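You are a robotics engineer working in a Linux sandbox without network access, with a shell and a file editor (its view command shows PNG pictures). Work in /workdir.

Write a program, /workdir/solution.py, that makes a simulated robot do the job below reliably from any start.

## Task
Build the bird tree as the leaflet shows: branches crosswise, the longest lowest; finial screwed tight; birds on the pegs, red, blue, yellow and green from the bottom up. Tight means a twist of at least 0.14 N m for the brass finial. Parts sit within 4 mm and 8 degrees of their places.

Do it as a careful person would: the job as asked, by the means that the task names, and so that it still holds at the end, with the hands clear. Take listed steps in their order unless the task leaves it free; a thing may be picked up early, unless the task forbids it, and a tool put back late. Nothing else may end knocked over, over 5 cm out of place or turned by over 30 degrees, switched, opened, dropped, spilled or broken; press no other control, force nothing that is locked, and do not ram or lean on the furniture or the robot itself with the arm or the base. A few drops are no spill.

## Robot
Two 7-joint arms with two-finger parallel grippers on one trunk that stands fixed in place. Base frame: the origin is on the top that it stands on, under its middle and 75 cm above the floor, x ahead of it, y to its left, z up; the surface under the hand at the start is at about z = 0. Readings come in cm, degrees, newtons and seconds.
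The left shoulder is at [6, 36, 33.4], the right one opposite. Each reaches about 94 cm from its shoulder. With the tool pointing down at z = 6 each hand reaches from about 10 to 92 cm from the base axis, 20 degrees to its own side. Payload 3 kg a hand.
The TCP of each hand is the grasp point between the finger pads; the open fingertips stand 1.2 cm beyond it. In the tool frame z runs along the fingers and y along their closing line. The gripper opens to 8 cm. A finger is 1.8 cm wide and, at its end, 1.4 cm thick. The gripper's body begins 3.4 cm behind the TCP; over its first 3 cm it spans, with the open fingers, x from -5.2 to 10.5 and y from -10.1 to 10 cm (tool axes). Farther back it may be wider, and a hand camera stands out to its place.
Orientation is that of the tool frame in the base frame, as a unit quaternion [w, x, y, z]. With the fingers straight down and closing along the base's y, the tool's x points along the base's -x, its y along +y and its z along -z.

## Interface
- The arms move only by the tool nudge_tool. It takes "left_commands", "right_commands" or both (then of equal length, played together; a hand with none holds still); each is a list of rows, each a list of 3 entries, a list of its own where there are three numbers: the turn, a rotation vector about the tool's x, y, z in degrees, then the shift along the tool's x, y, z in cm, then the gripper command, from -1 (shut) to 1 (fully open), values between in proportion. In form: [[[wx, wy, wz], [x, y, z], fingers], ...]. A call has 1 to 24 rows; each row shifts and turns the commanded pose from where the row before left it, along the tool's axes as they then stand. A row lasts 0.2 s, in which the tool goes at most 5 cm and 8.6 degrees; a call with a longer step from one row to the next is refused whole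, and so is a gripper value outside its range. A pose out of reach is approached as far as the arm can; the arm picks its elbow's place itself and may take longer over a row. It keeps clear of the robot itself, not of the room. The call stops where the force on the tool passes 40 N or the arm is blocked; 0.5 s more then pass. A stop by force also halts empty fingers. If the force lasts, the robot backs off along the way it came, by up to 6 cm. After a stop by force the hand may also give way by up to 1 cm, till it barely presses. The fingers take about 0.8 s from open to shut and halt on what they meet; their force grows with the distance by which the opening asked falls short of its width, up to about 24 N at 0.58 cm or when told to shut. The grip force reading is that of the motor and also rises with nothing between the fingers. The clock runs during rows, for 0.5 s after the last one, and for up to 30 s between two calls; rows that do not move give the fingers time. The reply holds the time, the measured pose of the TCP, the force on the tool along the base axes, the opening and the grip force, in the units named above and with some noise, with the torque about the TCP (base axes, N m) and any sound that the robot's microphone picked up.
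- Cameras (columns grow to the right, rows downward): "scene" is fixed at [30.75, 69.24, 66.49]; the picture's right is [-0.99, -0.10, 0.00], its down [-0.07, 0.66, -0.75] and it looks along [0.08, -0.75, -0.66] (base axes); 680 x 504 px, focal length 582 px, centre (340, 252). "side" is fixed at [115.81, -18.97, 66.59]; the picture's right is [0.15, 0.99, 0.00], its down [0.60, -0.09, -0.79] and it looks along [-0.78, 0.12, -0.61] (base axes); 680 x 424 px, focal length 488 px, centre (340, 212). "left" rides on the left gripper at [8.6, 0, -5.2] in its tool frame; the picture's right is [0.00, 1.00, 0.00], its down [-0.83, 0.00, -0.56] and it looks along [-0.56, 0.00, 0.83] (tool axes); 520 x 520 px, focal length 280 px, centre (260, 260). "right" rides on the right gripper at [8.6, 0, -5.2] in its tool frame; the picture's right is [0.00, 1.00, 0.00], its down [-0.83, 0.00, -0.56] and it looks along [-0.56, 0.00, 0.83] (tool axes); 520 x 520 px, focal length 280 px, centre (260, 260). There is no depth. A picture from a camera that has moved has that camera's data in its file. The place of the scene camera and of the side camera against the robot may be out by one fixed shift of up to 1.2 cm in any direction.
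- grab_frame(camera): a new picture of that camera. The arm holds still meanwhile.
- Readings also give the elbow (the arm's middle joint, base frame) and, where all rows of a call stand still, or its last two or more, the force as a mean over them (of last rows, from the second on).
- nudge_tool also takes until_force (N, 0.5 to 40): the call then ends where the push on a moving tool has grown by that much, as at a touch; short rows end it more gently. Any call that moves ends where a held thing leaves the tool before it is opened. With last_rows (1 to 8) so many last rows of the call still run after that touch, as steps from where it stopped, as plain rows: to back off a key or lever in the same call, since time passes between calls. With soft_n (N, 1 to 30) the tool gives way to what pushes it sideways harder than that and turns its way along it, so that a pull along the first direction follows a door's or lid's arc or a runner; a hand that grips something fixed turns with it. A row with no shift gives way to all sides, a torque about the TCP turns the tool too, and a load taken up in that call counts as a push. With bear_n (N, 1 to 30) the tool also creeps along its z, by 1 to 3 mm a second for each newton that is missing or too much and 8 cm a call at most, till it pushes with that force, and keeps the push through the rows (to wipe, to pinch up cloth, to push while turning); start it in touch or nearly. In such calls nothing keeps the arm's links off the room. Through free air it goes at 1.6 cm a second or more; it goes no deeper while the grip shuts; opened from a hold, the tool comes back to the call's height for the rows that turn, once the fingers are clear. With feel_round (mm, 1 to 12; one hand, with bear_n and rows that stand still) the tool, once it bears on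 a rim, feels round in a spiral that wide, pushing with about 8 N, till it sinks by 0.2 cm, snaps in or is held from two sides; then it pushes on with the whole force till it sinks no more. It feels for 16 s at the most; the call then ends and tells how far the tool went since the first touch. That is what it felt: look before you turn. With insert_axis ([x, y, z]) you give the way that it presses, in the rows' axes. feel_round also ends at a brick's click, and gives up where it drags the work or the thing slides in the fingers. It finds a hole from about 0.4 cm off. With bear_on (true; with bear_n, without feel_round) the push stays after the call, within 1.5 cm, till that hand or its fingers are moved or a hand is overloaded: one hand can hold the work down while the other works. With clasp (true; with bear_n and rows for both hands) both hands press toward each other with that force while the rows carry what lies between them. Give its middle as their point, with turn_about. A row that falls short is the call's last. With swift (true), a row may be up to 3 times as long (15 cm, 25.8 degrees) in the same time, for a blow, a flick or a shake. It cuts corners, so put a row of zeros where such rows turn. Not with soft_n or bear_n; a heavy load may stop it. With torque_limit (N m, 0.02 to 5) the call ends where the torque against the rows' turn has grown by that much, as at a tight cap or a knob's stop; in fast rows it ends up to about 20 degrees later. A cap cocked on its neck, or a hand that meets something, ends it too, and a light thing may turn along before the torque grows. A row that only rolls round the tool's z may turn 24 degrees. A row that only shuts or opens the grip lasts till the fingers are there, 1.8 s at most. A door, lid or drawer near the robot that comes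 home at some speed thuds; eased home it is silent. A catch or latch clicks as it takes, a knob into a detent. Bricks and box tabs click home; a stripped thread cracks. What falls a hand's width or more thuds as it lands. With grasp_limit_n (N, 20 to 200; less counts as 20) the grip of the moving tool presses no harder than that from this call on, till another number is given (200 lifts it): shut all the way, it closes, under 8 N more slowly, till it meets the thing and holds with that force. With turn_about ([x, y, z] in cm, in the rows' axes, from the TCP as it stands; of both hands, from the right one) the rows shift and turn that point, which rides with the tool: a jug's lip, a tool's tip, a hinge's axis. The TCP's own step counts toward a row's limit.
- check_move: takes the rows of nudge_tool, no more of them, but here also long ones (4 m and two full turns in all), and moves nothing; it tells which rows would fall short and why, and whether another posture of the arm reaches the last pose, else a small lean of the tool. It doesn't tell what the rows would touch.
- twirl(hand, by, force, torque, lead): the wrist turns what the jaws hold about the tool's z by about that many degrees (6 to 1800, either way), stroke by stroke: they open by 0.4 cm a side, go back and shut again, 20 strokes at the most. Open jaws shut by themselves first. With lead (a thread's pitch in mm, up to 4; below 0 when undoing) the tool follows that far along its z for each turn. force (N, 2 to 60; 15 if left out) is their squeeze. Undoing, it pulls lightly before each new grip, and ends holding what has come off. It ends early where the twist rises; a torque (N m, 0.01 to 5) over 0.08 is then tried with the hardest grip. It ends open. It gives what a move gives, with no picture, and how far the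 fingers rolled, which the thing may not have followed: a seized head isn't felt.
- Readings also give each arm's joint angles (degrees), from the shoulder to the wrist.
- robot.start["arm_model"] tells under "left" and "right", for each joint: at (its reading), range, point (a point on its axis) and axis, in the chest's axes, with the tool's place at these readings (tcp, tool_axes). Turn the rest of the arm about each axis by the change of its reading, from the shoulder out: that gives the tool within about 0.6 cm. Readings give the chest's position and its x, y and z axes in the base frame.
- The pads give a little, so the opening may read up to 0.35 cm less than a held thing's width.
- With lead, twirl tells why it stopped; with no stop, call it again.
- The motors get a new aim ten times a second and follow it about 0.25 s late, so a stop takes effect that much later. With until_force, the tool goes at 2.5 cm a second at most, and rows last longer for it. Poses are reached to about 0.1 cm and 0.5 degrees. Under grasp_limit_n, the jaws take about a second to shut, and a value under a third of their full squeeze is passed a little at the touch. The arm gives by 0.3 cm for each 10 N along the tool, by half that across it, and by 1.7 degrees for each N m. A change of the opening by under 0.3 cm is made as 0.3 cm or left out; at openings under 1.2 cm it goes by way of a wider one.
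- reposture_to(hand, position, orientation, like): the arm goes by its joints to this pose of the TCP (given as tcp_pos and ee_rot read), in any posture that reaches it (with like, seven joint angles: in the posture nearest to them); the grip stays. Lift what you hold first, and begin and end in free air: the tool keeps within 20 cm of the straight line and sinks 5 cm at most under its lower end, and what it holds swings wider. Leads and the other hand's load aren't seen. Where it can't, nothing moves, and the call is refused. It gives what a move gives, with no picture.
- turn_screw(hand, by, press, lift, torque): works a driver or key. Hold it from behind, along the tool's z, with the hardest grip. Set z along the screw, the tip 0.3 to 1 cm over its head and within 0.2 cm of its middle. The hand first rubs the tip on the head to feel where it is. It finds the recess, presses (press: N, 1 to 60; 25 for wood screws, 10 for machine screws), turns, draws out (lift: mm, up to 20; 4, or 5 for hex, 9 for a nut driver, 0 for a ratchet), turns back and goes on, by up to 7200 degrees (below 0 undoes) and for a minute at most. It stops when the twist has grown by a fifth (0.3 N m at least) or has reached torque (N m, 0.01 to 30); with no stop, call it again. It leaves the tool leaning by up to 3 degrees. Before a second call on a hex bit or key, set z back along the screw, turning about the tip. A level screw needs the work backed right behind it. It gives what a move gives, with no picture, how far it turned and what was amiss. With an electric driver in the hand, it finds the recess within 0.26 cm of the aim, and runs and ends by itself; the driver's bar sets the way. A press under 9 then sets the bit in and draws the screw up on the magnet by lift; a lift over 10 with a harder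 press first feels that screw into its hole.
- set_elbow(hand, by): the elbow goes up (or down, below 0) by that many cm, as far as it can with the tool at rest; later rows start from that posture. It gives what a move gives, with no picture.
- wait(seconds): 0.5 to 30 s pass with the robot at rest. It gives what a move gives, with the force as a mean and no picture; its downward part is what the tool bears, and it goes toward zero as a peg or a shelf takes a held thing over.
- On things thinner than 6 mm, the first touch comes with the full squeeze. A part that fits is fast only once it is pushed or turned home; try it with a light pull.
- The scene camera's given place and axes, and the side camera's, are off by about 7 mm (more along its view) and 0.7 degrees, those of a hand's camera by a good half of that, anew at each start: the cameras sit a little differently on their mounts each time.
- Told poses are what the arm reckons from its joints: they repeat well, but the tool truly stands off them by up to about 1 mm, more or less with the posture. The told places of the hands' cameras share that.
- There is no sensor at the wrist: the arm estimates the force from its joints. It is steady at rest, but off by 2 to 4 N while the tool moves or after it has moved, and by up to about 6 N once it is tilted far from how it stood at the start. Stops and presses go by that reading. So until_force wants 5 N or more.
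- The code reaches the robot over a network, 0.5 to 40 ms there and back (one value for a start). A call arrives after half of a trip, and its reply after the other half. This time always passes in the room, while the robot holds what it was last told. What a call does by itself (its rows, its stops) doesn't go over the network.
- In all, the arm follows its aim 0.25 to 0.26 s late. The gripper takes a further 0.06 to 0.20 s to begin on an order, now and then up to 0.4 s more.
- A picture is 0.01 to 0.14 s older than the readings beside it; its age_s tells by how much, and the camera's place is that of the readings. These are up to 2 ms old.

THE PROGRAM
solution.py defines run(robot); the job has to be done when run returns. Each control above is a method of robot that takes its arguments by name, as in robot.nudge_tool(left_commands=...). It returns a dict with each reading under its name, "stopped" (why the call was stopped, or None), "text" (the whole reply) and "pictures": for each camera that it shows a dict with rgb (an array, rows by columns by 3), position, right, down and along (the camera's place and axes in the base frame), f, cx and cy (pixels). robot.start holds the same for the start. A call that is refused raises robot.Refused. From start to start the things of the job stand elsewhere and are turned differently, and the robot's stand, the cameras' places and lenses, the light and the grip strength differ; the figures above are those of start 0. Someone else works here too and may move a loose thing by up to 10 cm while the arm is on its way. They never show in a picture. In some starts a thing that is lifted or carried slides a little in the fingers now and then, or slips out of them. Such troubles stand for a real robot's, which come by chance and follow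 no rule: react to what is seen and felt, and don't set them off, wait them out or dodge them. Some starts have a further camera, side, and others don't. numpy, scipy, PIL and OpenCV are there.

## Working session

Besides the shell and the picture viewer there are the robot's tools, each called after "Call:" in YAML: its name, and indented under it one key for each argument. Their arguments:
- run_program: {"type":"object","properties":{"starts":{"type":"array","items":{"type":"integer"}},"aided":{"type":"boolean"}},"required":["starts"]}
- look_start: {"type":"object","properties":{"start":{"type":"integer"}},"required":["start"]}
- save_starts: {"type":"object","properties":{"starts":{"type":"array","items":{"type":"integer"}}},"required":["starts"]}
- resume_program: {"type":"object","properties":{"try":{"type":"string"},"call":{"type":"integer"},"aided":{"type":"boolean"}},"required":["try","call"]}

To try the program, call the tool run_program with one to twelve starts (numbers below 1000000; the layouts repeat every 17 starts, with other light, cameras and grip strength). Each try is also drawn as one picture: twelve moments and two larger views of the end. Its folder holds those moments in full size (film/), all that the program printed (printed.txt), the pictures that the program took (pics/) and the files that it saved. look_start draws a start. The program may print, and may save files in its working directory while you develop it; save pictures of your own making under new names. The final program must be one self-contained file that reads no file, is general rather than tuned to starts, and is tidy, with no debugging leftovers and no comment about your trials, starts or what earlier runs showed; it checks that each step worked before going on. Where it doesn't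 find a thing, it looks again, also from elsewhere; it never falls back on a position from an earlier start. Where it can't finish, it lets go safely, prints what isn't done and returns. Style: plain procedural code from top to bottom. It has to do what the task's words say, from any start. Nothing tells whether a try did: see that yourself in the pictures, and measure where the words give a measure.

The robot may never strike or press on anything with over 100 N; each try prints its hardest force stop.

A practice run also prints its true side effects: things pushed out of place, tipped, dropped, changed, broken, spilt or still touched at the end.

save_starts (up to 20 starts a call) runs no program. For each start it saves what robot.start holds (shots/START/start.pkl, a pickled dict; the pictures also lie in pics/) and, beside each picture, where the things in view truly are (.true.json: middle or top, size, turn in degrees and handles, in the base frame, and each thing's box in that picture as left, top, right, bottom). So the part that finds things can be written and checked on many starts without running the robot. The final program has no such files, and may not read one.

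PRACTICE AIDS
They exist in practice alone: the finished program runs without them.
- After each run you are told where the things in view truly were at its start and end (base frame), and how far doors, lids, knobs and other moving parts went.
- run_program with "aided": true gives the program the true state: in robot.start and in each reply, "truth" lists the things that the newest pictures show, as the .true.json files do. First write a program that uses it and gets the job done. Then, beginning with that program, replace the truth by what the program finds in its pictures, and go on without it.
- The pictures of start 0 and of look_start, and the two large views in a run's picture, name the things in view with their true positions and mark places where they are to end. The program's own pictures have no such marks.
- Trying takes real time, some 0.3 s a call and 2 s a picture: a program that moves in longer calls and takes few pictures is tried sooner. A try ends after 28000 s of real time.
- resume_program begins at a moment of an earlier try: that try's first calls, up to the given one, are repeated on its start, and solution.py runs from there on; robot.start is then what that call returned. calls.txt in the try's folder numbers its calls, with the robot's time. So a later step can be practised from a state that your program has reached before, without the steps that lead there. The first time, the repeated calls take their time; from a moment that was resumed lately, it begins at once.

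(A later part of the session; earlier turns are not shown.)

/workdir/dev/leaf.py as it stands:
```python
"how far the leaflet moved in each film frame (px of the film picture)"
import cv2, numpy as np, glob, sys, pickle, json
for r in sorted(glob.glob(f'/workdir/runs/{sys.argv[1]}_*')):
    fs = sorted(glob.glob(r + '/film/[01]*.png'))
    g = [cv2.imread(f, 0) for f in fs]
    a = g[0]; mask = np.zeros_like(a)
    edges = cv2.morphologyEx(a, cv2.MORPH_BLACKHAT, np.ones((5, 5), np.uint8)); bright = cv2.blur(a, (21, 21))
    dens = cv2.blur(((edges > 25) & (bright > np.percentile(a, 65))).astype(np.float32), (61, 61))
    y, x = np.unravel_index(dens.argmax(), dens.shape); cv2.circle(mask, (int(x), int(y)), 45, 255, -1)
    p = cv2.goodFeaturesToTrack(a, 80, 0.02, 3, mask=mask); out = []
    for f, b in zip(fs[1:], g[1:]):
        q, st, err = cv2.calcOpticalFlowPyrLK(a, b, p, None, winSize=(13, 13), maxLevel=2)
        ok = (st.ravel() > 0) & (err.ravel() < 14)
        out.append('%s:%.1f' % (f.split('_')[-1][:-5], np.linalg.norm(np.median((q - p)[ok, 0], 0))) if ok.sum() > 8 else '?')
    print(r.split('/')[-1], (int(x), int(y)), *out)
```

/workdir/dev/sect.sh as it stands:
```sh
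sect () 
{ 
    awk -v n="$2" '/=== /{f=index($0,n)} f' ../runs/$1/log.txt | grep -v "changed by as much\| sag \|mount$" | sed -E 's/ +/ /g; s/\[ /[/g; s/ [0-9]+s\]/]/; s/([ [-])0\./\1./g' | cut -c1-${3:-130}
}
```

Call:
run_program:
  starts: [86,87,89,91,93,96,85,98,88,94,95,99]

```text
start 86: the program ran to its end; ended at 1118 s after 634 calls; force stops 0; side effects: none; picture: runs/035_start86/film.png
truly, at the start (base frame, cm): square tree stem middle [41.7, -44.0, 2.5], turned -103.0 degrees; wooden spacer middle [68.6, 2.6, 1.4], turned -96.0 degrees; perching bird middle [43.0, -0.5, 3.1], turned -18.0 degrees; perching bird middle [49.2, 9.9, 3.1], turned 157.0 degrees; perching bird middle [58.6, 17.4, 3.1], turned 49.0 degrees; wooden spacer middle [58.4, 1.5, 2.8], turned -32.0 degrees; long branch middle [52.3, -41.5, 2.2], turned 90.0 degrees; perching bird middle [65.8, -1.8, 3.1], turned -89.0 degrees; longest branch middle [47.0, -47.0, 2.2], turned 90.0 degrees; wooden spacer middle [69.7, 18.1, 1.4], turned 90.0 degrees; perching bird middle [57.8, 7.7, 3.1], turned -150.0 degrees; perching bird middle [47.6, 24.8, 3.1], turned 45.0 degrees; perching bird middle [35.7, 20.1, 1.9], turned -60.0 degrees; wooden spacer middle [52.7, 19.2, 2.8], turned 35.0 degrees; shortest branch middle [63.6, -34.7, 2.2], turned 90.0 degrees; perching bird middle [69.3, -7.6, 1.9], turned -180.0 degrees
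truly, at the end (base frame, cm): square tree stem middle [52.5, -17.0, 11.8], turned 90.0 degrees; wooden spacer middle [52.6, -17.0, 9.8], turned -6.0 degrees; perching bird middle [51.9, -27.2, 10.0], turned 90.0 degrees; perching bird middle [52.3, -6.7, 10.0], turned 90.0 degrees; perching bird middle [60.9, -17.1, 14.2], turned 91.0 degrees; wooden spacer middle [52.5, -17.0, 14.0], turned -61.0 degrees; long branch middle [52.5, -17.0, 12.3], turned 179.0 degrees; perching bird middle [43.3, -16.8, 14.2], turned 90.0 degrees; longest branch middle [52.5, -17.0, 8.1], turned -91.0 degrees; wooden spacer middle [52.5, -17.0, 5.6], turned 47.0 degrees; perching bird middle [52.1, -10.7, 18.4], turned 88.0 degrees; perching bird middle [52.1, -23.4, 18.4], turned 90.0 degrees; perching bird middle [47.3, -17.0, 22.6], turned 90.0 degrees; wooden spacer middle [52.5, -17.0, 18.1], turned 2.0 degrees; shortest branch middle [52.5, -17.0, 20.7], turned 180.0 degrees; perching bird middle [56.9, -17.0, 22.6], turned 90.0 degrees
12 cm branch: it lies otherwise than it did
The bird tree is built.

start 87: the program ran to its end; ended at 1212 s after 699 calls; force stops 0; side effects: none; picture: runs/035_start87/film.png
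truly, at the start (base frame, cm): square tree stem middle [41.7, -44.0, 2.5], turned -87.0 degrees; wooden spacer middle [59.5, -1.9, 2.8], turned -103.0 degrees; perching bird middle [34.2, 4.4, 1.1], turned 93.0 degrees; perching bird middle [51.6, 9.3, 3.1], turned 115.0 degrees; perching bird middle [70.6, 15.2, 1.1], turned -107.0 degrees; wooden spacer middle [64.6, 6.0, 2.8], turned -10.0 degrees; long branch middle [52.3, -41.5, 2.2], turned 90.0 degrees; perching bird middle [48.6, 2.2, 3.1], turned -8.0 degrees; longest branch middle [47.0, -47.0, 2.2], turned 90.0 degrees; wooden spacer middle [39.8, 21.9, 2.8], turned -14.0 degrees; perching bird middle [69.4, -3.7, 1.9], turned -17.0 degrees; perching bird middle [50.1, 19.2, 3.1], turned 134.0 degrees; perching bird middle [37.6, 8.1, 1.9], turned -165.0 degrees; wooden spacer middle [44.1, 11.7, 2.8], turned 26.0 degrees; shortest branch middle [67.8, -40.4, 1.9], turned -169.0 degrees; perching bird middle [61.9, -11.6, 3.1], turned -107.0 degrees
truly, at the end (base frame, cm): square tree stem middle [52.5, -17.0, 11.8], turned -91.0 degrees; wooden spacer middle [52.5, -17.0, 5.6], turned -69.0 degrees; perching bird middle [52.2, -6.8, 10.0], turned 89.0 degrees; perching bird middle [52.0, -27.3, 10.0], turned 91.0 degrees; perching bird middle [60.9, -17.1, 14.2], turned 90.0 degrees; wooden spacer middle [52.5, -17.0, 14.0], turned -41.0 degrees; long branch middle [52.5, -17.0, 12.3], turned -1.0 degrees; perching bird middle [43.2, -16.9, 14.2], turned 89.0 degrees; longest branch middle [52.5, -17.0, 8.1], turned -90.0 degrees; wooden spacer middle [52.5, -17.0, 18.1], turned -46.0 degrees; perching bird middle [52.0, -23.3, 18.4], turned 90.0 degrees; perching bird middle [52.1, -10.5,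 18.4], turned 90.0 degrees; perching bird middle [56.9, -17.0, 22.6], turned 90.0 degrees; wooden spacer middle [52.5, -17.0, 9.8], turned -68.0 degrees; shortest branch middle [52.5, -17.0, 20.7], turned 179.0 degrees; perching bird middle [47.4, -16.9, 22.6], turned 90.0 degrees
first red bird: it is not where it was
The bird tree is built.

start 89: the program ran to its end; ended at 1082 s after 636 calls; force stops 0; side effects: none; picture: runs/035_start89/film.png
truly, at the start (base frame, cm): square tree stem middle [41.7, -44.0, 2.5], turned -83.0 degrees; wooden spacer middle [69.2, -9.5, 1.6], turned -99.0 degrees; perching bird middle [50.2, -1.1, 3.1], turned 39.0 degrees; perching bird middle [51.6, 9.3, 3.1], turned 115.0 degrees; perching bird middle [39.8, 15.0, 3.1], turned 39.0 degrees; wooden spacer middle [64.4, 5.1, 2.8], turned 4.0 degrees; long branch middle [52.3, -41.5, 2.2], turned 90.0 degrees; perching bird middle [55.9, 3.4, 3.1], turned 133.0 degrees; longest branch middle [47.0, -47.0, 2.2], turned 90.0 degrees; wooden spacer middle [68.1, 11.3, 1.6], turned 130.0 degrees; perching bird middle [41.9, 0.6, 3.1], turned 133.0 degrees; perching bird middle [57.9, 21.1, 3.1], turned 81.0 degrees; perching bird middle [34.2, 10.9, 1.9], turned -139.0 degrees; wooden spacer middle [49.1, 22.6, 2.8], turned 157.0 degrees; shortest branch middle [68.7, -23.0, 1.0], turned -100.0 degrees; perching bird middle [60.7, -2.6, 3.1], turned -31.0 degrees
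truly, at the end (base frame, cm): square tree stem middle [52.5, -17.0, 11.8], turned 89.0 degrees; wooden spacer middle [52.5, -17.0, 9.8], turned -52.0 degrees; perching bird middle [52.4, -6.6, 10.0], turned 90.0 degrees; perching bird middle [51.9, -27.3, 10.0], turned 89.0 degrees; perching bird middle [43.3, -16.8, 14.2], turned 90.0 degrees; wooden spacer middle [52.5, -17.0, 14.0], turned -33.0 degrees; long branch middle [52.5, -17.0, 12.3], turned 179.0 degrees; perching bird middle [60.9, -17.2, 14.2], turned 89.0 degrees; longest branch middle [52.5, -17.0, 8.1], turned -91.0 degrees; wooden spacer middle [52.6, -17.0, 18.1], turned -178.0 degrees; perching bird middle [52.0, -23.4, 18.4], turned 91.0 degrees; perching bird middle [52.3, -10.6, 18.4], turned 90.0 degrees; perching bird middle [56.9, -17.0, 22.6], turned 90.0 degrees; wooden spacer middle [52.5, -17.0, 5.6], turned 61.0 degrees; shortest branch middle [52.5, -16.9, 20.7], turned 179.0 degrees; perching bird middle [47.3, -16.8, 22.6], turned 90.0 degrees
stem: it cannot go on as it is held
spacer 3: it is not where it was
The bird tree is built.

start 91: the program ran to its end; ended at 1260 s after 649 calls; force stops 0; side effects: none; picture: runs/035_start91/film.png
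truly, at the start (base frame, cm): square tree stem middle [41.7, -44.0, 2.5], turned -79.0 degrees; wooden spacer middle [68.5, -0.6, 1.6], turned 52.0 degrees; perching bird middle [61.3, -3.9, 3.1], turned 3.0 degrees; perching bird middle [51.6, 9.3, 3.1], turned 115.0 degrees; perching bird middle [40.5, 24.7, 3.1], turned -91.0 degrees; wooden spacer middle [58.4, 6.8, 2.8], turned -101.0 degrees; long branch middle [52.3, -41.5, 2.2], turned 90.0 degrees; perching bird middle [51.6, 2.9, 3.1], turned 103.0 degrees; longest branch middle [47.0, -47.0, 2.2], turned 90.0 degrees; wooden spacer middle [44.9, 19.1, 2.8], turned -84.0 degrees; perching bird middle [42.3, 4.7, 3.1], turned 69.0 degrees; perching bird middle [46.1, 12.5, 3.1], turned -161.0 degrees; perching bird middle [36.1, 10.3, 1.9], turned -178.0 degrees; wooden spacer middle [51.1, 22.0, 2.8], turned -3.0 degrees; shortest branch middle [65.2, -40.7, 2.2], turned -80.0 degrees; perching bird middle [69.7, -10.6, 1.6], turned 111.0 degrees
truly, at the end (base frame, cm): square tree stem middle [52.5, -17.0, 11.8], turned 90.0 degrees; wooden spacer middle [52.5, -17.1, 18.1], turned 110.0 degrees; perching bird middle [52.2, -6.6, 10.0], turned 90.0 degrees; perching bird middle [51.9, -27.3, 10.0], turned 91.0 degrees; perching bird middle [43.3, -16.9, 14.2], turned 91.0 degrees; wooden spacer middle [52.5, -17.0, 9.8], turned -97.0 degrees; long branch middle [52.5, -17.0, 12.3], turned -1.0 degrees; perching bird middle [60.9, -17.1, 14.2], turned 90.0 degrees; longest branch middle [52.5, -17.0, 8.1], turned -91.0 degrees; wooden spacer middle [52.5, -17.0, 14.0], turned -111.0 degrees; perching bird middle [52.1, -10.7, 18.4], turned 89.0 degrees; perching bird middle [52.1, -23.4, 18.4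], turned 89.0 degrees; perching bird middle [56.9, -17.1, 22.6], turned 88.0 degrees; wooden spacer middle [52.4, -17.0, 5.6], turned 36.0 degrees; shortest branch middle [52.5, -17.1, 20.7], turned 0.0 degrees; perching bird middle [47.3, -17.1, 22.6], turned 89.0 degrees
The bird tree is built.

start 93: the program ran to its end; ended at 1135 s after 676 calls; force stops 0; side effects: none; picture: runs/035_start93/film.png
truly, at the start (base frame, cm): square tree stem middle [41.7, -44.0, 2.5], turned -102.0 degrees; wooden spacer middle [65.2, -5.1, 2.8], turned -163.0 degrees; perching bird middle [67.4, -11.1, 1.9], turned 37.0 degrees; perching bird middle [36.5, 9.1, 1.9], turned 129.0 degrees; perching bird middle [52.3, 24.7, 3.1], turned -172.0 degrees; wooden spacer middle [65.8, 0.8, 2.8], turned -80.0 degrees; long branch middle [52.3, -41.5, 2.2], turned 90.0 degrees; perching bird middle [59.7, -1.7, 3.1], turned -102.0 degrees; longest branch middle [47.0, -47.0, 2.2], turned 90.0 degrees; wooden spacer middle [61.9, 15.0, 2.8], turned -156.0 degrees; perching bird middle [43.7, 3.3, 3.1], turned 41.0 degrees; perching bird middle [63.0, 22.2, 3.1], turned 112.0 degrees; perching bird middle [43.6, 9.6, 3.1], turned 79.0 degrees; wooden spacer middle [56.4, 18.7, 2.8], turned 86.0 degrees; shortest branch middle [65.8, -28.1, 2.2], turned 145.0 degrees; perching bird middle [57.1, 9.5, 3.1], turned -69.0 degrees
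truly, at the end (base frame, cm): square tree stem middle [52.5, -17.0, 11.8], turned -92.0 degrees; wooden spacer middle [52.5, -16.9, 14.0], turned 171.0 degrees; perching bird middle [51.9, -27.3, 10.0], turned 90.0 degrees; perching bird middle [52.3, -6.6, 10.0], turned 90.0 degrees; perching bird middle [43.3, -16.7, 14.2], turned 90.0 degrees; wooden spacer middle [52.5, -16.9, 18.1], turned -119.0 degrees; long branch middle [52.5, -17.0, 12.3], turned 178.0 degrees; perching bird middle [60.9, -17.3, 14.2], turned 90.0 degrees; longest branch middle [52.5, -17.0, 8.1], turned -91.0 degrees; wooden spacer middle [52.5, -17.1, 9.8], turned -90.0 degrees; perching bird middle [52.3, -10.5, 18.4], turned 90.0 degrees; perching bird middle [51.9, -23.3, 18.4], turned 90.0 degrees; perching bird middle [56.8, -17.1, 22.6], turned 89.0 degrees; wooden spacer middle [52.5, -17.0, 5.6], turned 27.0 degrees; shortest branch middle [52.5, -16.9, 20.7], turned 178.0 degrees; perching bird middle [47.3, -16.8, 22.6], turned 90.0 degrees
The bird tree is built.

start 96: the program ran to its end; ended at 1131 s after 645 calls; force stops 0; side effects: none; picture: runs/035_start96/film.png
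truly, at the start (base frame, cm): square tree stem middle [41.7, -44.0, 2.5], turned -99.0 degrees; wooden spacer middle [67.7, 8.9, 1.4], turned -86.0 degrees; perching bird middle [43.6, -3.3, 3.1], turned 65.0 degrees; perching bird middle [51.6, 9.3, 3.1], turned 115.0 degrees; perching bird middle [65.8, 14.5, 3.1], turned -34.0 degrees; wooden spacer middle [36.2, 3.4, 2.0], turned 85.0 degrees; long branch middle [52.3, -41.5, 2.2], turned 90.0 degrees; perching bird middle [61.8, -6.7, 3.1], turned -5.0 degrees; longest branch middle [47.0, -47.0, 2.2], turned 90.0 degrees; wooden spacer middle [64.0, 23.3, 2.8], turned 151.0 degrees; perching bird middle [62.9, 1.4, 3.1], turned 24.0 degrees; perching bird middle [42.9, 25.6, 3.1], turned -69.0 degrees; perching bird middle [35.6, 12.4, 1.9], turned -84.0 degrees; wooden spacer middle [45.7, 19.2, 2.8], turned -6.0 degrees; shortest branch middle [33.9, -50.0, 1.0], turned 127.0 degrees; perching bird middle [52.0, 2.0, 3.1], turned 102.0 degrees
truly, at the end (base frame, cm): square tree stem middle [52.6, -17.0, 11.8], turned 90.0 degrees; wooden spacer middle [52.5, -17.0, 5.6], turned 82.0 degrees; perching bird middle [52.2, -6.7, 10.0], turned 91.0 degrees; perching bird middle [52.0, -27.3, 10.0], turned 91.0 degrees; perching bird middle [61.0, -17.1, 14.2], turned 90.0 degrees; wooden spacer middle [52.5, -17.0, 9.8], turned 42.0 degrees; long branch middle [52.6, -17.0, 12.3], turned 180.0 degrees; perching bird middle [43.4, -17.0, 14.2], turned 90.0 degrees; longest branch middle [52.5, -17.0, 8.1], turned -91.0 degrees; wooden spacer middle [52.6, -17.0, 14.0], turned 127.0 degrees; perching bird middle [52.3, -10.6, 18.4], turned 90.0 degrees; perching bird middle [52.2, -23.3, 18.4], turned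 90.0 degrees; perching bird middle [47.4, -17.0, 22.6], turned 90.0 degrees; wooden spacer middle [52.7, -17.0, 18.1], turned -36.0 degrees; shortest branch middle [52.6, -17.0, 20.7], turned 180.0 degrees; perching bird middle [56.9, -17.0, 22.6], turned 91.0 degrees
The bird tree is built.

start 85: the program ran to its end; ended at 1280 s after 736 calls; force stops 0; side effects: none; picture: runs/035_start85/film.png
truly, at the start (base frame, cm): square tree stem middle [53.5, -29.9, 2.5], turned -32.0 degrees; wooden spacer middle [48.6, 14.7, 1.4], turned -45.0 degrees; perching bird middle [26.1, 0.2, 3.1], turned 110.0 degrees; perching bird middle [22.8, 14.8, 3.1], turned 160.0 degrees; perching bird middle [9.6, 15.9, 3.1], turned 112.0 degrees; wooden spacer middle [33.2, 20.4, 2.8], turned -51.0 degrees; long branch middle [59.3, -20.6, 2.2], turned 135.0 degrees; perching bird middle [24.4, 5.9, 3.1], turned 135.0 degrees; longest branch middle [59.4, -28.3, 2.2], turned 135.0 degrees; wooden spacer middle [18.2, 25.0, 2.8], turned 161.0 degrees; perching bird middle [33.9, 12.1, 3.1], turned 51.0 degrees; perching bird middle [5.7, 11.4, 1.9], turned -58.0 degrees; perching bird middle [17.0, 9.3, 3.1], turned 124.0 degrees; wooden spacer middle [25.4, 31.3, 2.8], turned 140.0 degrees; shortest branch middle [58.2, 2.8, 1.0], turned 128.0 degrees; perching bird middle [31.8, 6.1, 3.1], turned 74.0 degrees
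truly, at the end (base frame, cm): square tree stem middle [42.1, -3.2, 11.8], turned 134.0 degrees; wooden spacer middle [42.1, -3.2, 5.6], turned -158.0 degrees; perching bird middle [48.9, -10.8, 10.0], turned 135.0 degrees; perching bird middle [34.7, 4.0, 10.0], turned 135.0 degrees; perching bird middle [35.5, -9.6, 14.2], turned 135.0 degrees; wooden spacer middle [42.1, -3.1, 9.8], turned 3.0 degrees; long branch middle [42.1, -3.2, 12.3], turned -136.0 degrees; perching bird middle [48.1, 2.6, 14.2], turned 134.0 degrees; longest branch middle [42.1, -3.1, 8.1], turned 134.0 degrees; wooden spacer middle [42.2, -3.1, 18.1], turned 44.0 degrees; perching bird middle [37.3, 1.2, 18.4], turned 135.0 degrees; perching bird middle [46.2, -8.0, 18.4], turned 135.0 degrees; perching bird middle [45.3, 0.0, 22.6], turned 135.0 degrees; wooden spacer middle [42.1, -3.2, 14.0], turned 175.0 degrees; shortest branch middle [42.1, -3.1, 20.7], turned -136.0 degrees; perching bird middle [38.4, -6.7, 22.6], turned 136.0 degrees
12 cm branch: it lies otherwise than it did
12 cm branch: it lies otherwise than it did
second yellow bird: the right arm fell short
second yellow bird: the right arm fell short
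second yellow bird: there is no room to take it
second yellow bird: the right arm fell short
second yellow bird: the right arm fell short
second yellow bird: there is no room to take it
The bird tree is built.

start 98: the program ran to its end; ended at 1160 s after 676 calls; force stops 0; side effects: none; picture: runs/035_start98/film.png
truly, at the start (base frame, cm): square tree stem middle [53.5, -29.9, 2.5], turned -48.0 degrees; wooden spacer middle [36.8, 26.0, 1.6], turned -114.0 degrees; perching bird middle [34.0, 11.2, 3.1], turned -126.0 degrees; perching bird middle [24.0, 14.1, 3.1], turned 35.0 degrees; perching bird middle [12.3, 22.5, 3.1], turned -37.0 degrees; wooden spacer middle [47.0, 15.3, 1.4], turned 133.0 degrees; long branch middle [47.7, -15.6, 2.2], turned -133.0 degrees; perching bird middle [28.9, 7.6, 3.1], turned 146.0 degrees; longest branch middle [59.4, -28.3, 2.2], turned 135.0 degrees; wooden spacer middle [25.0, 20.1, 2.8], turned 29.0 degrees; perching bird middle [40.7, 20.0, 1.9], turned 18.0 degrees; perching bird middle [16.6, 17.4, 3.1], turned -155.0 degrees; perching bird middle [17.0, 9.3, 3.1], turned 124.0 degrees; wooden spacer middle [26.0, 36.3, 1.6], turned -34.0 degrees; shortest branch middle [66.4, -5.2, 1.8], turned 83.0 degrees; perching bird middle [19.3, -4.4, 1.4], turned -43.0 degrees
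truly, at the end (base frame, cm): square tree stem middle [42.1, -3.2, 11.8], turned 134.0 degrees; wooden spacer middle [42.2, -3.2, 9.8], turned -130.0 degrees; perching bird middle [49.0, -10.9, 10.0], turned 136.0 degrees; perching bird middle [34.7, 3.9, 10.0], turned 135.0 degrees; perching bird middle [35.5, -9.6, 14.2], turned 135.0 degrees; wooden spacer middle [42.1, -3.2, 5.6], turned 113.0 degrees; long branch middle [42.1, -3.2, 12.3], turned -136.0 degrees; perching bird middle [48.2, 2.5, 14.2], turned 135.0 degrees; longest branch middle [42.1, -3.2, 8.1], turned 134.0 degrees; wooden spacer middle [42.1, -3.3, 18.1], turned -15.0 degrees; perching bird middle [37.3, 1.1, 18.4], turned 134.0 degrees; perching bird middle [46.1, -8.1, 18.4], turned 134.0 degrees; perching bird middle [45.2, -0.2, 22.6], turned 135.0 degrees; wooden spacer middle [42.0, -3.3, 14.0], turned -21.0 degrees; shortest branch middle [42.1, -3.3, 20.7], turned 44.0 degrees; perching bird middle [38.4, -6.9, 22.6], turned 135.0 degrees
The bird tree is built.

start 88: the program ran to its end; ended at 1280 s after 752 calls; force stops 0; side effects: none; picture: runs/035_start88/film.png
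truly, at the start (base frame, cm): square tree stem middle [41.7, -44.0, 2.5], turned -102.0 degrees; wooden spacer middle [58.6, -2.9, 2.8], turned -91.0 degrees; perching bird middle [70.0, 4.1, 1.9], turned -9.0 degrees; perching bird middle [51.6, 9.3, 3.1], turned 115.0 degrees; perching bird middle [43.9, 24.7, 3.1], turned -55.0 degrees; wooden spacer middle [65.5, -13.0, 2.8], turned -151.0 degrees; long branch middle [52.3, -41.5, 2.2], turned 90.0 degrees; perching bird middle [69.2, -5.6, 1.9], turned -74.0 degrees; longest branch middle [47.0, -47.0, 2.2], turned 90.0 degrees; wooden spacer middle [55.2, 23.7, 2.8], turned -8.0 degrees; perching bird middle [59.3, 4.9, 3.1], turned -147.0 degrees; perching bird middle [57.3, 17.3, 3.1], turned 31.0 degrees; perching bird middle [35.0, 6.0, 1.1], turned 126.0 degrees; wooden spacer middle [37.1, 18.2, 2.1], turned -146.0 degrees; shortest branch middle [65.6, -20.2, 2.2], turned -25.0 degrees; perching bird middle [68.7, 9.2, 1.9], turned 101.0 degrees
truly, at the end (base frame, cm): square tree stem middle [52.5, -17.0, 11.8], turned 90.0 degrees; wooden spacer middle [52.5, -17.0, 9.8], turned -66.0 degrees; perching bird middle [51.8, -27.3, 10.0], turned 90.0 degrees; perching bird middle [52.3, -6.8, 10.0], turned 89.0 degrees; perching bird middle [60.9, -17.2, 14.2], turned 91.0 degrees; wooden spacer middle [52.5, -17.0, 18.1], turned -90.0 degrees; long branch middle [52.5, -17.0, 12.3], turned 179.0 degrees; perching bird middle [43.4, -16.9, 14.2], turned 89.0 degrees; longest branch middle [52.5, -17.0, 8.1], turned 89.0 degrees; wooden spacer middle [52.5, -17.1, 14.0], turned -95.0 degrees; perching bird middle [52.0, -10.7, 18.4], turned 88.0 degrees; perching bird middle [52.1, -23.4, 18.4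], turned 91.0 degrees; perching bird middle [56.8, -17.1, 22.6], turned 90.0 degrees; wooden spacer middle [52.5, -17.0, 5.6], turned -44.0 degrees; shortest branch middle [52.5, -17.1, 20.7], turned 0.0 degrees; perching bird middle [47.3, -17.0, 22.6], turned 88.0 degrees
23 cm branch: stopped in row 4 (right hand): the held thing left the tool; the commanded pose is now the measured one
23 cm branch: it is not where it was
15 cm branch: stopped (right hand): the held thing left the tool; the commanded pose is now the measured one
first blue bird: it would not go on
The bird tree is built.

start 94: the program ran to its end; ended at 586 s after 360 calls; force stops 0; side effects: none; picture: runs/035_start94/film.png
truly, at the start (base frame, cm): square tree stem middle [41.7, -44.0, 2.5], turned -79.0 degrees; wooden spacer middle [69.6, -6.7, 1.4], turned -107.0 degrees; perching bird middle [43.6, -3.3, 3.1], turned 65.0 degrees; perching bird middle [50.2, 25.8, 3.1], turned -173.0 degrees; perching bird middle [42.7, 17.8, 3.1], turned -165.0 degrees; wooden spacer middle [68.4, 8.0, 1.4], turned -88.0 degrees; long branch middle [52.3, -41.5, 2.2], turned 90.0 degrees; perching bird middle [58.5, -0.9, 3.1], turned -171.0 degrees; longest branch middle [47.0, -47.0, 2.2], turned 90.0 degrees; wooden spacer middle [45.3, 25.0, 2.8], turned -21.0 degrees; perching bird middle [43.7, 3.3, 3.1], turned 41.0 degrees; perching bird middle [69.6, 22.3, 1.9], turned -170.0 degrees; perching bird middle [33.8, 9.7, 1.4], turned -86.0 degrees; wooden spacer middle [56.5, 17.0, 2.8], turned -168.0 degrees; shortest branch middle [62.0, -29.5, 2.2], turned -13.0 degrees; perching bird middle [67.8, -14.6, 1.9], turned 169.0 degrees
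truly, at the end (base frame, cm): square tree stem middle [52.5, -17.0, 11.8], turned -90.0 degrees; wooden spacer middle [52.5, -17.0, 5.6], turned -130.0 degrees; perching bird middle [43.6, -3.3, 3.1], turned 65.0 degrees; perching bird middle [50.2, 25.8, 3.1], turned -173.0 degrees; perching bird middle [42.7, 17.8, 3.1], turned -165.0 degrees; wooden spacer middle [52.4, -17.0, 9.8], turned -22.0 degrees; long branch middle [55.5, -47.5, 2.0], turned 85.0 degrees; perching bird middle [58.5, -0.9, 3.1], turned -171.0 degrees; longest branch middle [52.5, -17.0, 8.1], turned -90.0 degrees; wooden spacer middle [45.3, 25.0, 2.8], turned -21.0 degrees; perching bird middle [43.7, 3.3, 3.1], turned 41.0 degrees; perching bird middle [69.6, 22.3, 1.9], turned -170.0 degrees; perching bird middle [33.8, 9.7, 1.4], turned -86.0 degrees; wooden spacer middle [56.5, 17.0, 2.8], turned -168.0 degrees; shortest branch middle [62.0, -29.5, 2.2], turned -12.0 degrees; perching bird middle [70.6, -20.3, 1.9], turned 165.0 degrees
20 cm branch: stopped (right hand): the held thing left the tool; the commanded pose is now the measured one
20 cm branch: there is no room to take it
20 cm branch: there is no room to take it
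20 cm branch: there is no room to take it
20 cm branch: there is no room to take it
20 cm branch: there is no room to take it
20 cm branch: there is no room to take it
20 cm branch: there is no room to take it
20 cm branch: there is no room to take it
20 cm branch: there is no room to take it
20 cm branch: there is no room to take it
20 cm branch: there is no room to take it
20 cm branch: there is no room to take it
20 cm branch: there is no room to take it
20 cm branch: there is no room to take it
20 cm branch: there is no room to take it
20 cm branch: there is no room to take it
20 cm branch: there is no room to take it
20 cm branch: there is no room to take it
20 cm branch: there is no room to take it
20 cm branch: there is no room to take it
20 cm branch: there is no room to take it
Giving up: the 20 cm branch could not be put on.
Not done: 20 cm branch, spacer 3, 15 cm branch, spacer 4, 12 cm branch, finial, first red bird, second red bird, first blue bird, second blue bird, first yellow bird, second yellow bird, first green bird, second green bird.

start 95: the program ran to its end; ended at 1167 s after 675 calls; force stops 1, the hardest at 40 N; side effects: none; picture: runs/035_start95/film.png
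truly, at the start (base frame, cm): square tree stem middle [41.7, -44.0, 2.5], turned -93.0 degrees; wooden spacer middle [69.8, 5.1, 1.4], turned -79.0 degrees; perching bird middle [62.0, -1.0, 3.1], turned -25.0 degrees; perching bird middle [35.3, 17.8, 1.9], turned -65.0 degrees; perching bird middle [60.8, 12.2, 3.1], turned -146.0 degrees; wooden spacer middle [62.9, -12.5, 2.8], turned 11.0 degrees; long branch middle [52.3, -41.5, 2.2], turned 90.0 degrees; perching bird middle [47.1, 3.6, 3.1], turned 90.0 degrees; longest branch middle [47.0, -47.0, 2.2], turned 90.0 degrees; wooden spacer middle [67.5, 17.3, 1.6], turned -94.0 degrees; perching bird middle [70.2, 10.0, 1.1], turned -132.0 degrees; perching bird middle [54.3, 19.3, 3.1], turned -148.0 degrees; perching bird middle [49.9, 10.7, 3.1], turned 2.0 degrees; wooden spacer middle [46.9, 24.8, 2.8], turned 108.0 degrees; shortest branch middle [67.7, -45.1, 1.4], turned -91.0 degrees; perching bird middle [69.5, -4.8, 1.9], turned 65.0 degrees
truly, at the end (base frame, cm): square tree stem middle [52.6, -17.0, 11.8], turned -90.0 degrees; wooden spacer middle [52.5, -17.0, 5.6], turned -68.0 degrees; perching bird middle [52.2, -6.7, 10.0], turned 90.0 degrees; perching bird middle [52.0, -27.3, 10.0], turned 92.0 degrees; perching bird middle [61.1, -17.1, 14.2], turned 92.0 degrees; wooden spacer middle [52.6, -17.0, 9.8], turned 44.0 degrees; long branch middle [52.7, -17.0, 12.3], turned 179.0 degrees; perching bird middle [43.5, -16.9, 14.2], turned 90.0 degrees; longest branch middle [52.6, -17.0, 8.1], turned -90.0 degrees; wooden spacer middle [52.8, -17.0, 18.1], turned -155.0 degrees; perching bird middle [52.2, -23.3, 18.4], turned 88.0 degrees; perching bird middle [52.4, -10.7, 18.4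], turned 88.0 degrees; perching bird middle [57.1, -17.1, 22.6], turned 90.0 degrees; wooden spacer middle [52.7, -17.0, 14.0], turned 46.0 degrees; shortest branch middle [52.8, -17.0, 20.7], turned 180.0 degrees; perching bird middle [47.5, -17.0, 22.6], turned 93.0 degrees
20 cm branch: the jaws closed to 2.7 cm instead of 1.8 cm
20 cm branch: stopped (right hand): the held thing left the tool; the commanded pose is now the measured one
The bird tree is built.

start 99: the program ran to its end; ended at 1185 s after 655 calls; force stops 0; side effects: none; picture: runs/035_start99/film.png
truly, at the start (base frame, cm): square tree stem middle [41.7, -44.0, 2.5], turned -102.0 degrees; wooden spacer middle [59.4, -3.7, 2.8], turned -9.0 degrees; perching bird middle [45.8, -0.9, 3.1], turned 85.0 degrees; perching bird middle [52.1, 7.3, 3.1], turned -45.0 degrees; perching bird middle [49.5, 21.6, 3.1], turned 121.0 degrees; wooden spacer middle [63.8, 7.3, 2.8], turned 98.0 degrees; long branch middle [52.3, -41.5, 2.2], turned 90.0 degrees; perching bird middle [70.2, -3.2, 1.9], turned -140.0 degrees; longest branch middle [47.0, -47.0, 2.2], turned 90.0 degrees; wooden spacer middle [63.4, 17.5, 2.8], turned -11.0 degrees; perching bird middle [70.8, 2.5, 1.9], turned -75.0 degrees; perching bird middle [56.4, 19.7, 3.1], turned -127.0 degrees; perching bird middle [33.0, 7.0, 1.6], turned -83.0 degrees; wooden spacer middle [62.8, 24.6, 2.8], turned 155.0 degrees; shortest branch middle [65.3, -30.7, 2.2], turned -59.0 degrees; perching bird middle [71.1, -13.7, 1.6], turned 97.0 degrees
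truly, at the end (base frame, cm): square tree stem middle [52.5, -17.0, 11.8], turned 88.0 degrees; wooden spacer middle [52.5, -17.0, 5.6], turned -59.0 degrees; perching bird middle [52.3, -6.7, 10.0], turned 91.0 degrees; perching bird middle [51.9, -27.3, 10.0], turned 90.0 degrees; perching bird middle [43.3, -16.6, 14.2], turned 91.0 degrees; wooden spacer middle [52.5, -17.0, 14.0], turned 68.0 degrees; long branch middle [52.5, -17.0, 12.3], turned 177.0 degrees; perching bird middle [60.9, -17.4, 14.2], turned 89.0 degrees; longest branch middle [52.5, -17.0, 8.1], turned -91.0 degrees; wooden spacer middle [52.5, -17.0, 9.8], turned 44.0 degrees; perching bird middle [51.8, -23.3, 18.4], turned 90.0 degrees; perching bird middle [52.3, -10.7, 18.4], turned 89.0 degrees; perching bird middle [47.3, -16.8, 22.6], turned 90.0 degrees; wooden spacer middle [52.5, -17.0, 18.1], turned 88.0 degrees; shortest branch middle [52.5, -17.0, 20.7], turned -2.0 degrees; perching bird middle [56.9, -17.1, 22.6], turned 90.0 degrees
The bird tree is built.
```

```bash
cd /workdir/dev; grep -H "leant\|struck\|passed its limit\|blocked" ../runs/035_*/log.txt | cut -c1-220; python leaf.py 035 | awk '{print $1,$(NF-1),$NF}' | tr '\n' ';'; echo; . ./sect.sh; sect 035_start94 "20 cm" 170 | head -32
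```

```text
../runs/035_start95/log.txt:[193 313s]    ! nudge_tool stopped in row 1 (right hand): the force on the tool passed its limit at 40 N (the readings are from after the 
035_start85 ? ?;035_start86 1003:0.1 1118:0.0;035_start87 1067:0.0 1212:0.0;035_start88 1121:0.0 1280:0.0;035_start89 961:0.1 1082:0.0;035_start91 1103:0.0 1260:0.0;035_start93 986:0.1 1135:0.0;035_start94 479:0.0 586:0.0;035_start95 1040:0.1 1167:0.0;035_start96 981:0.1 1131:0.0;035_start98 ? 1160:0.0;035_start99 1029:0.0 1185:0.0;
[178] === 20 cm branch [-.21 -24.51 1.2 ] lean 1 real 525
[178] grasp right w1.8 g1.0 (-.2 -27.2 2.9 h90 t-30 r-1) [2s]
[183] refit 20 cm branch q0.80/0.80 moved [-.01 -.02 .01] rot 0 
[183] grasp right w1.8 g1.0 (-.2 -27.2 2.9 h90 t-30 r-1) [1s]
[185] feel (-.2 -27.2 2.9 h90 t-30 r-1) short .00 off [-.02 -.02 -.03] F [.8, -4.9, -1.1] w3.65
[188] in hand q0.69 w1.7 d[-.03 .03 .05] r[-1.72 -.63 -1. ] 
[188] seat (2.6 .1 13.0 h-179 t-31 r-3) drop 2.0
[190] ! reposture_to stopped (right hand): the held thing left the tool; the commanded pose is now the measured one 
[190] SETBACK 20 cm branch: stopped (right hand): the held thing left the tool; the commanded pose is now the measured one
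[191] search
[199] find [('20 cm branch', '[2.47 -30.46 2.75] ')] [.68, .67, .4, .39] [10s]
[199] search done None 
[199] TIGHT 20 cm branch True
[199] no grasp
[199] SETBACK 20 cm branch: there is no room to take it
[199] search
[207] find [('20 cm branch', '[2.5 -30.46 2.78] ')] [.69, .69, .43, .42] [10s]
[207] search done None 
[207] TIGHT 20 cm branch True
[207] no grasp
[207] SETBACK 20 cm branch: there is no room to take it
[207] search
[215] find [('20 cm branch', '[2.49 -30.45 2.79] ')] [.69, .69, .42, .41] [13s]
[215] search done None 
[215] TIGHT 20 cm branch True
[215] no grasp
[215] SETBACK 20 cm branch: there is no room to take it
[215] search
[223] find [('20 cm branch', '[2.46 -30.47 2.76] ')] [.69, .69, .44, .42] [9s]
[223] search done None 
[223] TIGHT 20 cm branch True
[223] no grasp
```

```bash
cd /workdir/dev && . ./sect.sh; sect 035_start95 "20 cm" 170 | head -40; ls ../runs/035_start94/ov | tail -8; ls ../runs/035_start94/ck
```

```text
[185] === 20 cm branch [-.2 -24.52 1.2 ] lean 0 real 515
[185] grasp right w1.8 g1.0 (-.2 -27.2 2.9 h90 t-30 r-0) [1s]
[190] refit 20 cm branch q0.80/0.80 moved [.01 .03 .01] rot 0 
[190] grasp right w1.8 g1.0 (-.2 -27.2 2.9 h90 t-30 r-0) [1s]
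[192] feel (-.2 -27.2 2.9 h90 t-30 r-0) short .00 off [-.02 .02 .01] F [-.3, -.9, 2.3] w3.64
[193] ! nudge_tool stopped in row 1 (right hand): the force on the tool passed its limit at 40 N (the readings are from after the 
[194] SETBACK 20 cm branch: the jaws closed to 2.7 cm instead of 1.8 cm
[195] grasp right w2.8 g0.3 (-.2 -24.5 2.9 h90 t-10 r-0) [2s]
[200] refit 20 cm branch q0.79/0.79 moved [-.03 .06 -.01] rot 1 
[200] grasp right w2.8 g0.3 (-.2 -24.4 2.9 h90 t-10 r0) [1s]
[202] feel (-.2 -24.4 2.9 h90 t-10 r0) short .00 off [.03 -.02 .01] F [-1.5, .1, 2.9] w4.62
[205] in hand q0.55 w2.73 d[-.05 -. -.02] r[-.99 .96 -.01] 
[205] seat (-.0 .0 13.2 h-179 t-10 r-1) drop 7.0
[206] ! reposture_to stopped (right hand): the held thing left the tool; the commanded pose is now the measured one 
[206] SETBACK 20 cm branch: stopped (right hand): the held thing left the tool; the commanded pose is now the measured one
[207] search
[215] refit 12 cm branch q0.61/0.64 moved [-.04 .03 -. ] rot 0 
[215] find [('20 cm branch', '[-.13 -31.47 1.21] ')] [.81, .81, .45, .44] [7s]
[215] search done None 
[215] grasp right w1.8 g1.0 (-.1 -34.2 2.9 h90 t-30 r0) [4s]
[220] refit 20 cm branch q0.80/0.80 moved [.02 .02 .03] rot 1 
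[220] grasp right w1.8 g1.0 (-.1 -34.1 3.0 h90 t-30 r-1) [1s]
[222] feel (-.1 -34.1 3.0 h90 t-30 r-1) short .00 off [.01 -.03 -.01] F [-1.8, -2.0, 2.1] w3.6
[225] in hand q0.73 w1.73 d[.11 -.01 -. ] r[-.21 .03 -.3 ] 
[225] seat (2.9 .1 13.1 h-179 t-31 r-0) drop 2.0
[229] in hand q0.70 w1.73 d[. -. .] r[.53 .21 .27] 
[229] mate q0.70 d[-.08 -.03 -.03] r[.42 -.62 -1.04] 
[229] seat (2.9 .1 13.1 h-179 t-30 r1) drop 2.0
[233] feel (2.9 .0 21.7 h-179 t-30 r1) short .00 off [-.01 .04 -.03] F [-1.8, -1.3, 1.3] w1.73
[234] in hand q0.71 w1.73 d[-.04 -. -.06] r[.12 .39 .1 ] 
[235] feel (2.9 .1 15.1 h-179 t-30 r1) short .00 off [.01 .02 -.01] F [-2.1, -2.4, 2.4] w1.73
[241] mate q0.60 d[-.02 -.13 -.08] r[.52 . .73] 
[241] seated True q0.71 d[.02 -.08 .07] r[-.6 .42 -.52] 
0303_find_branch.jpg
0311_find_branch.jpg
0319_find_branch.jpg
0327_find_branch.jpg
0335_find_branch.jpg
0343_find_branch.jpg
0351_find_branch.jpg
0359_find_branch.jpg
103.pkl
122.pkl
133.pkl
150.pkl
160.pkl
178.pkl
188.pkl
59.pkl
70.pkl
93.pkl
```

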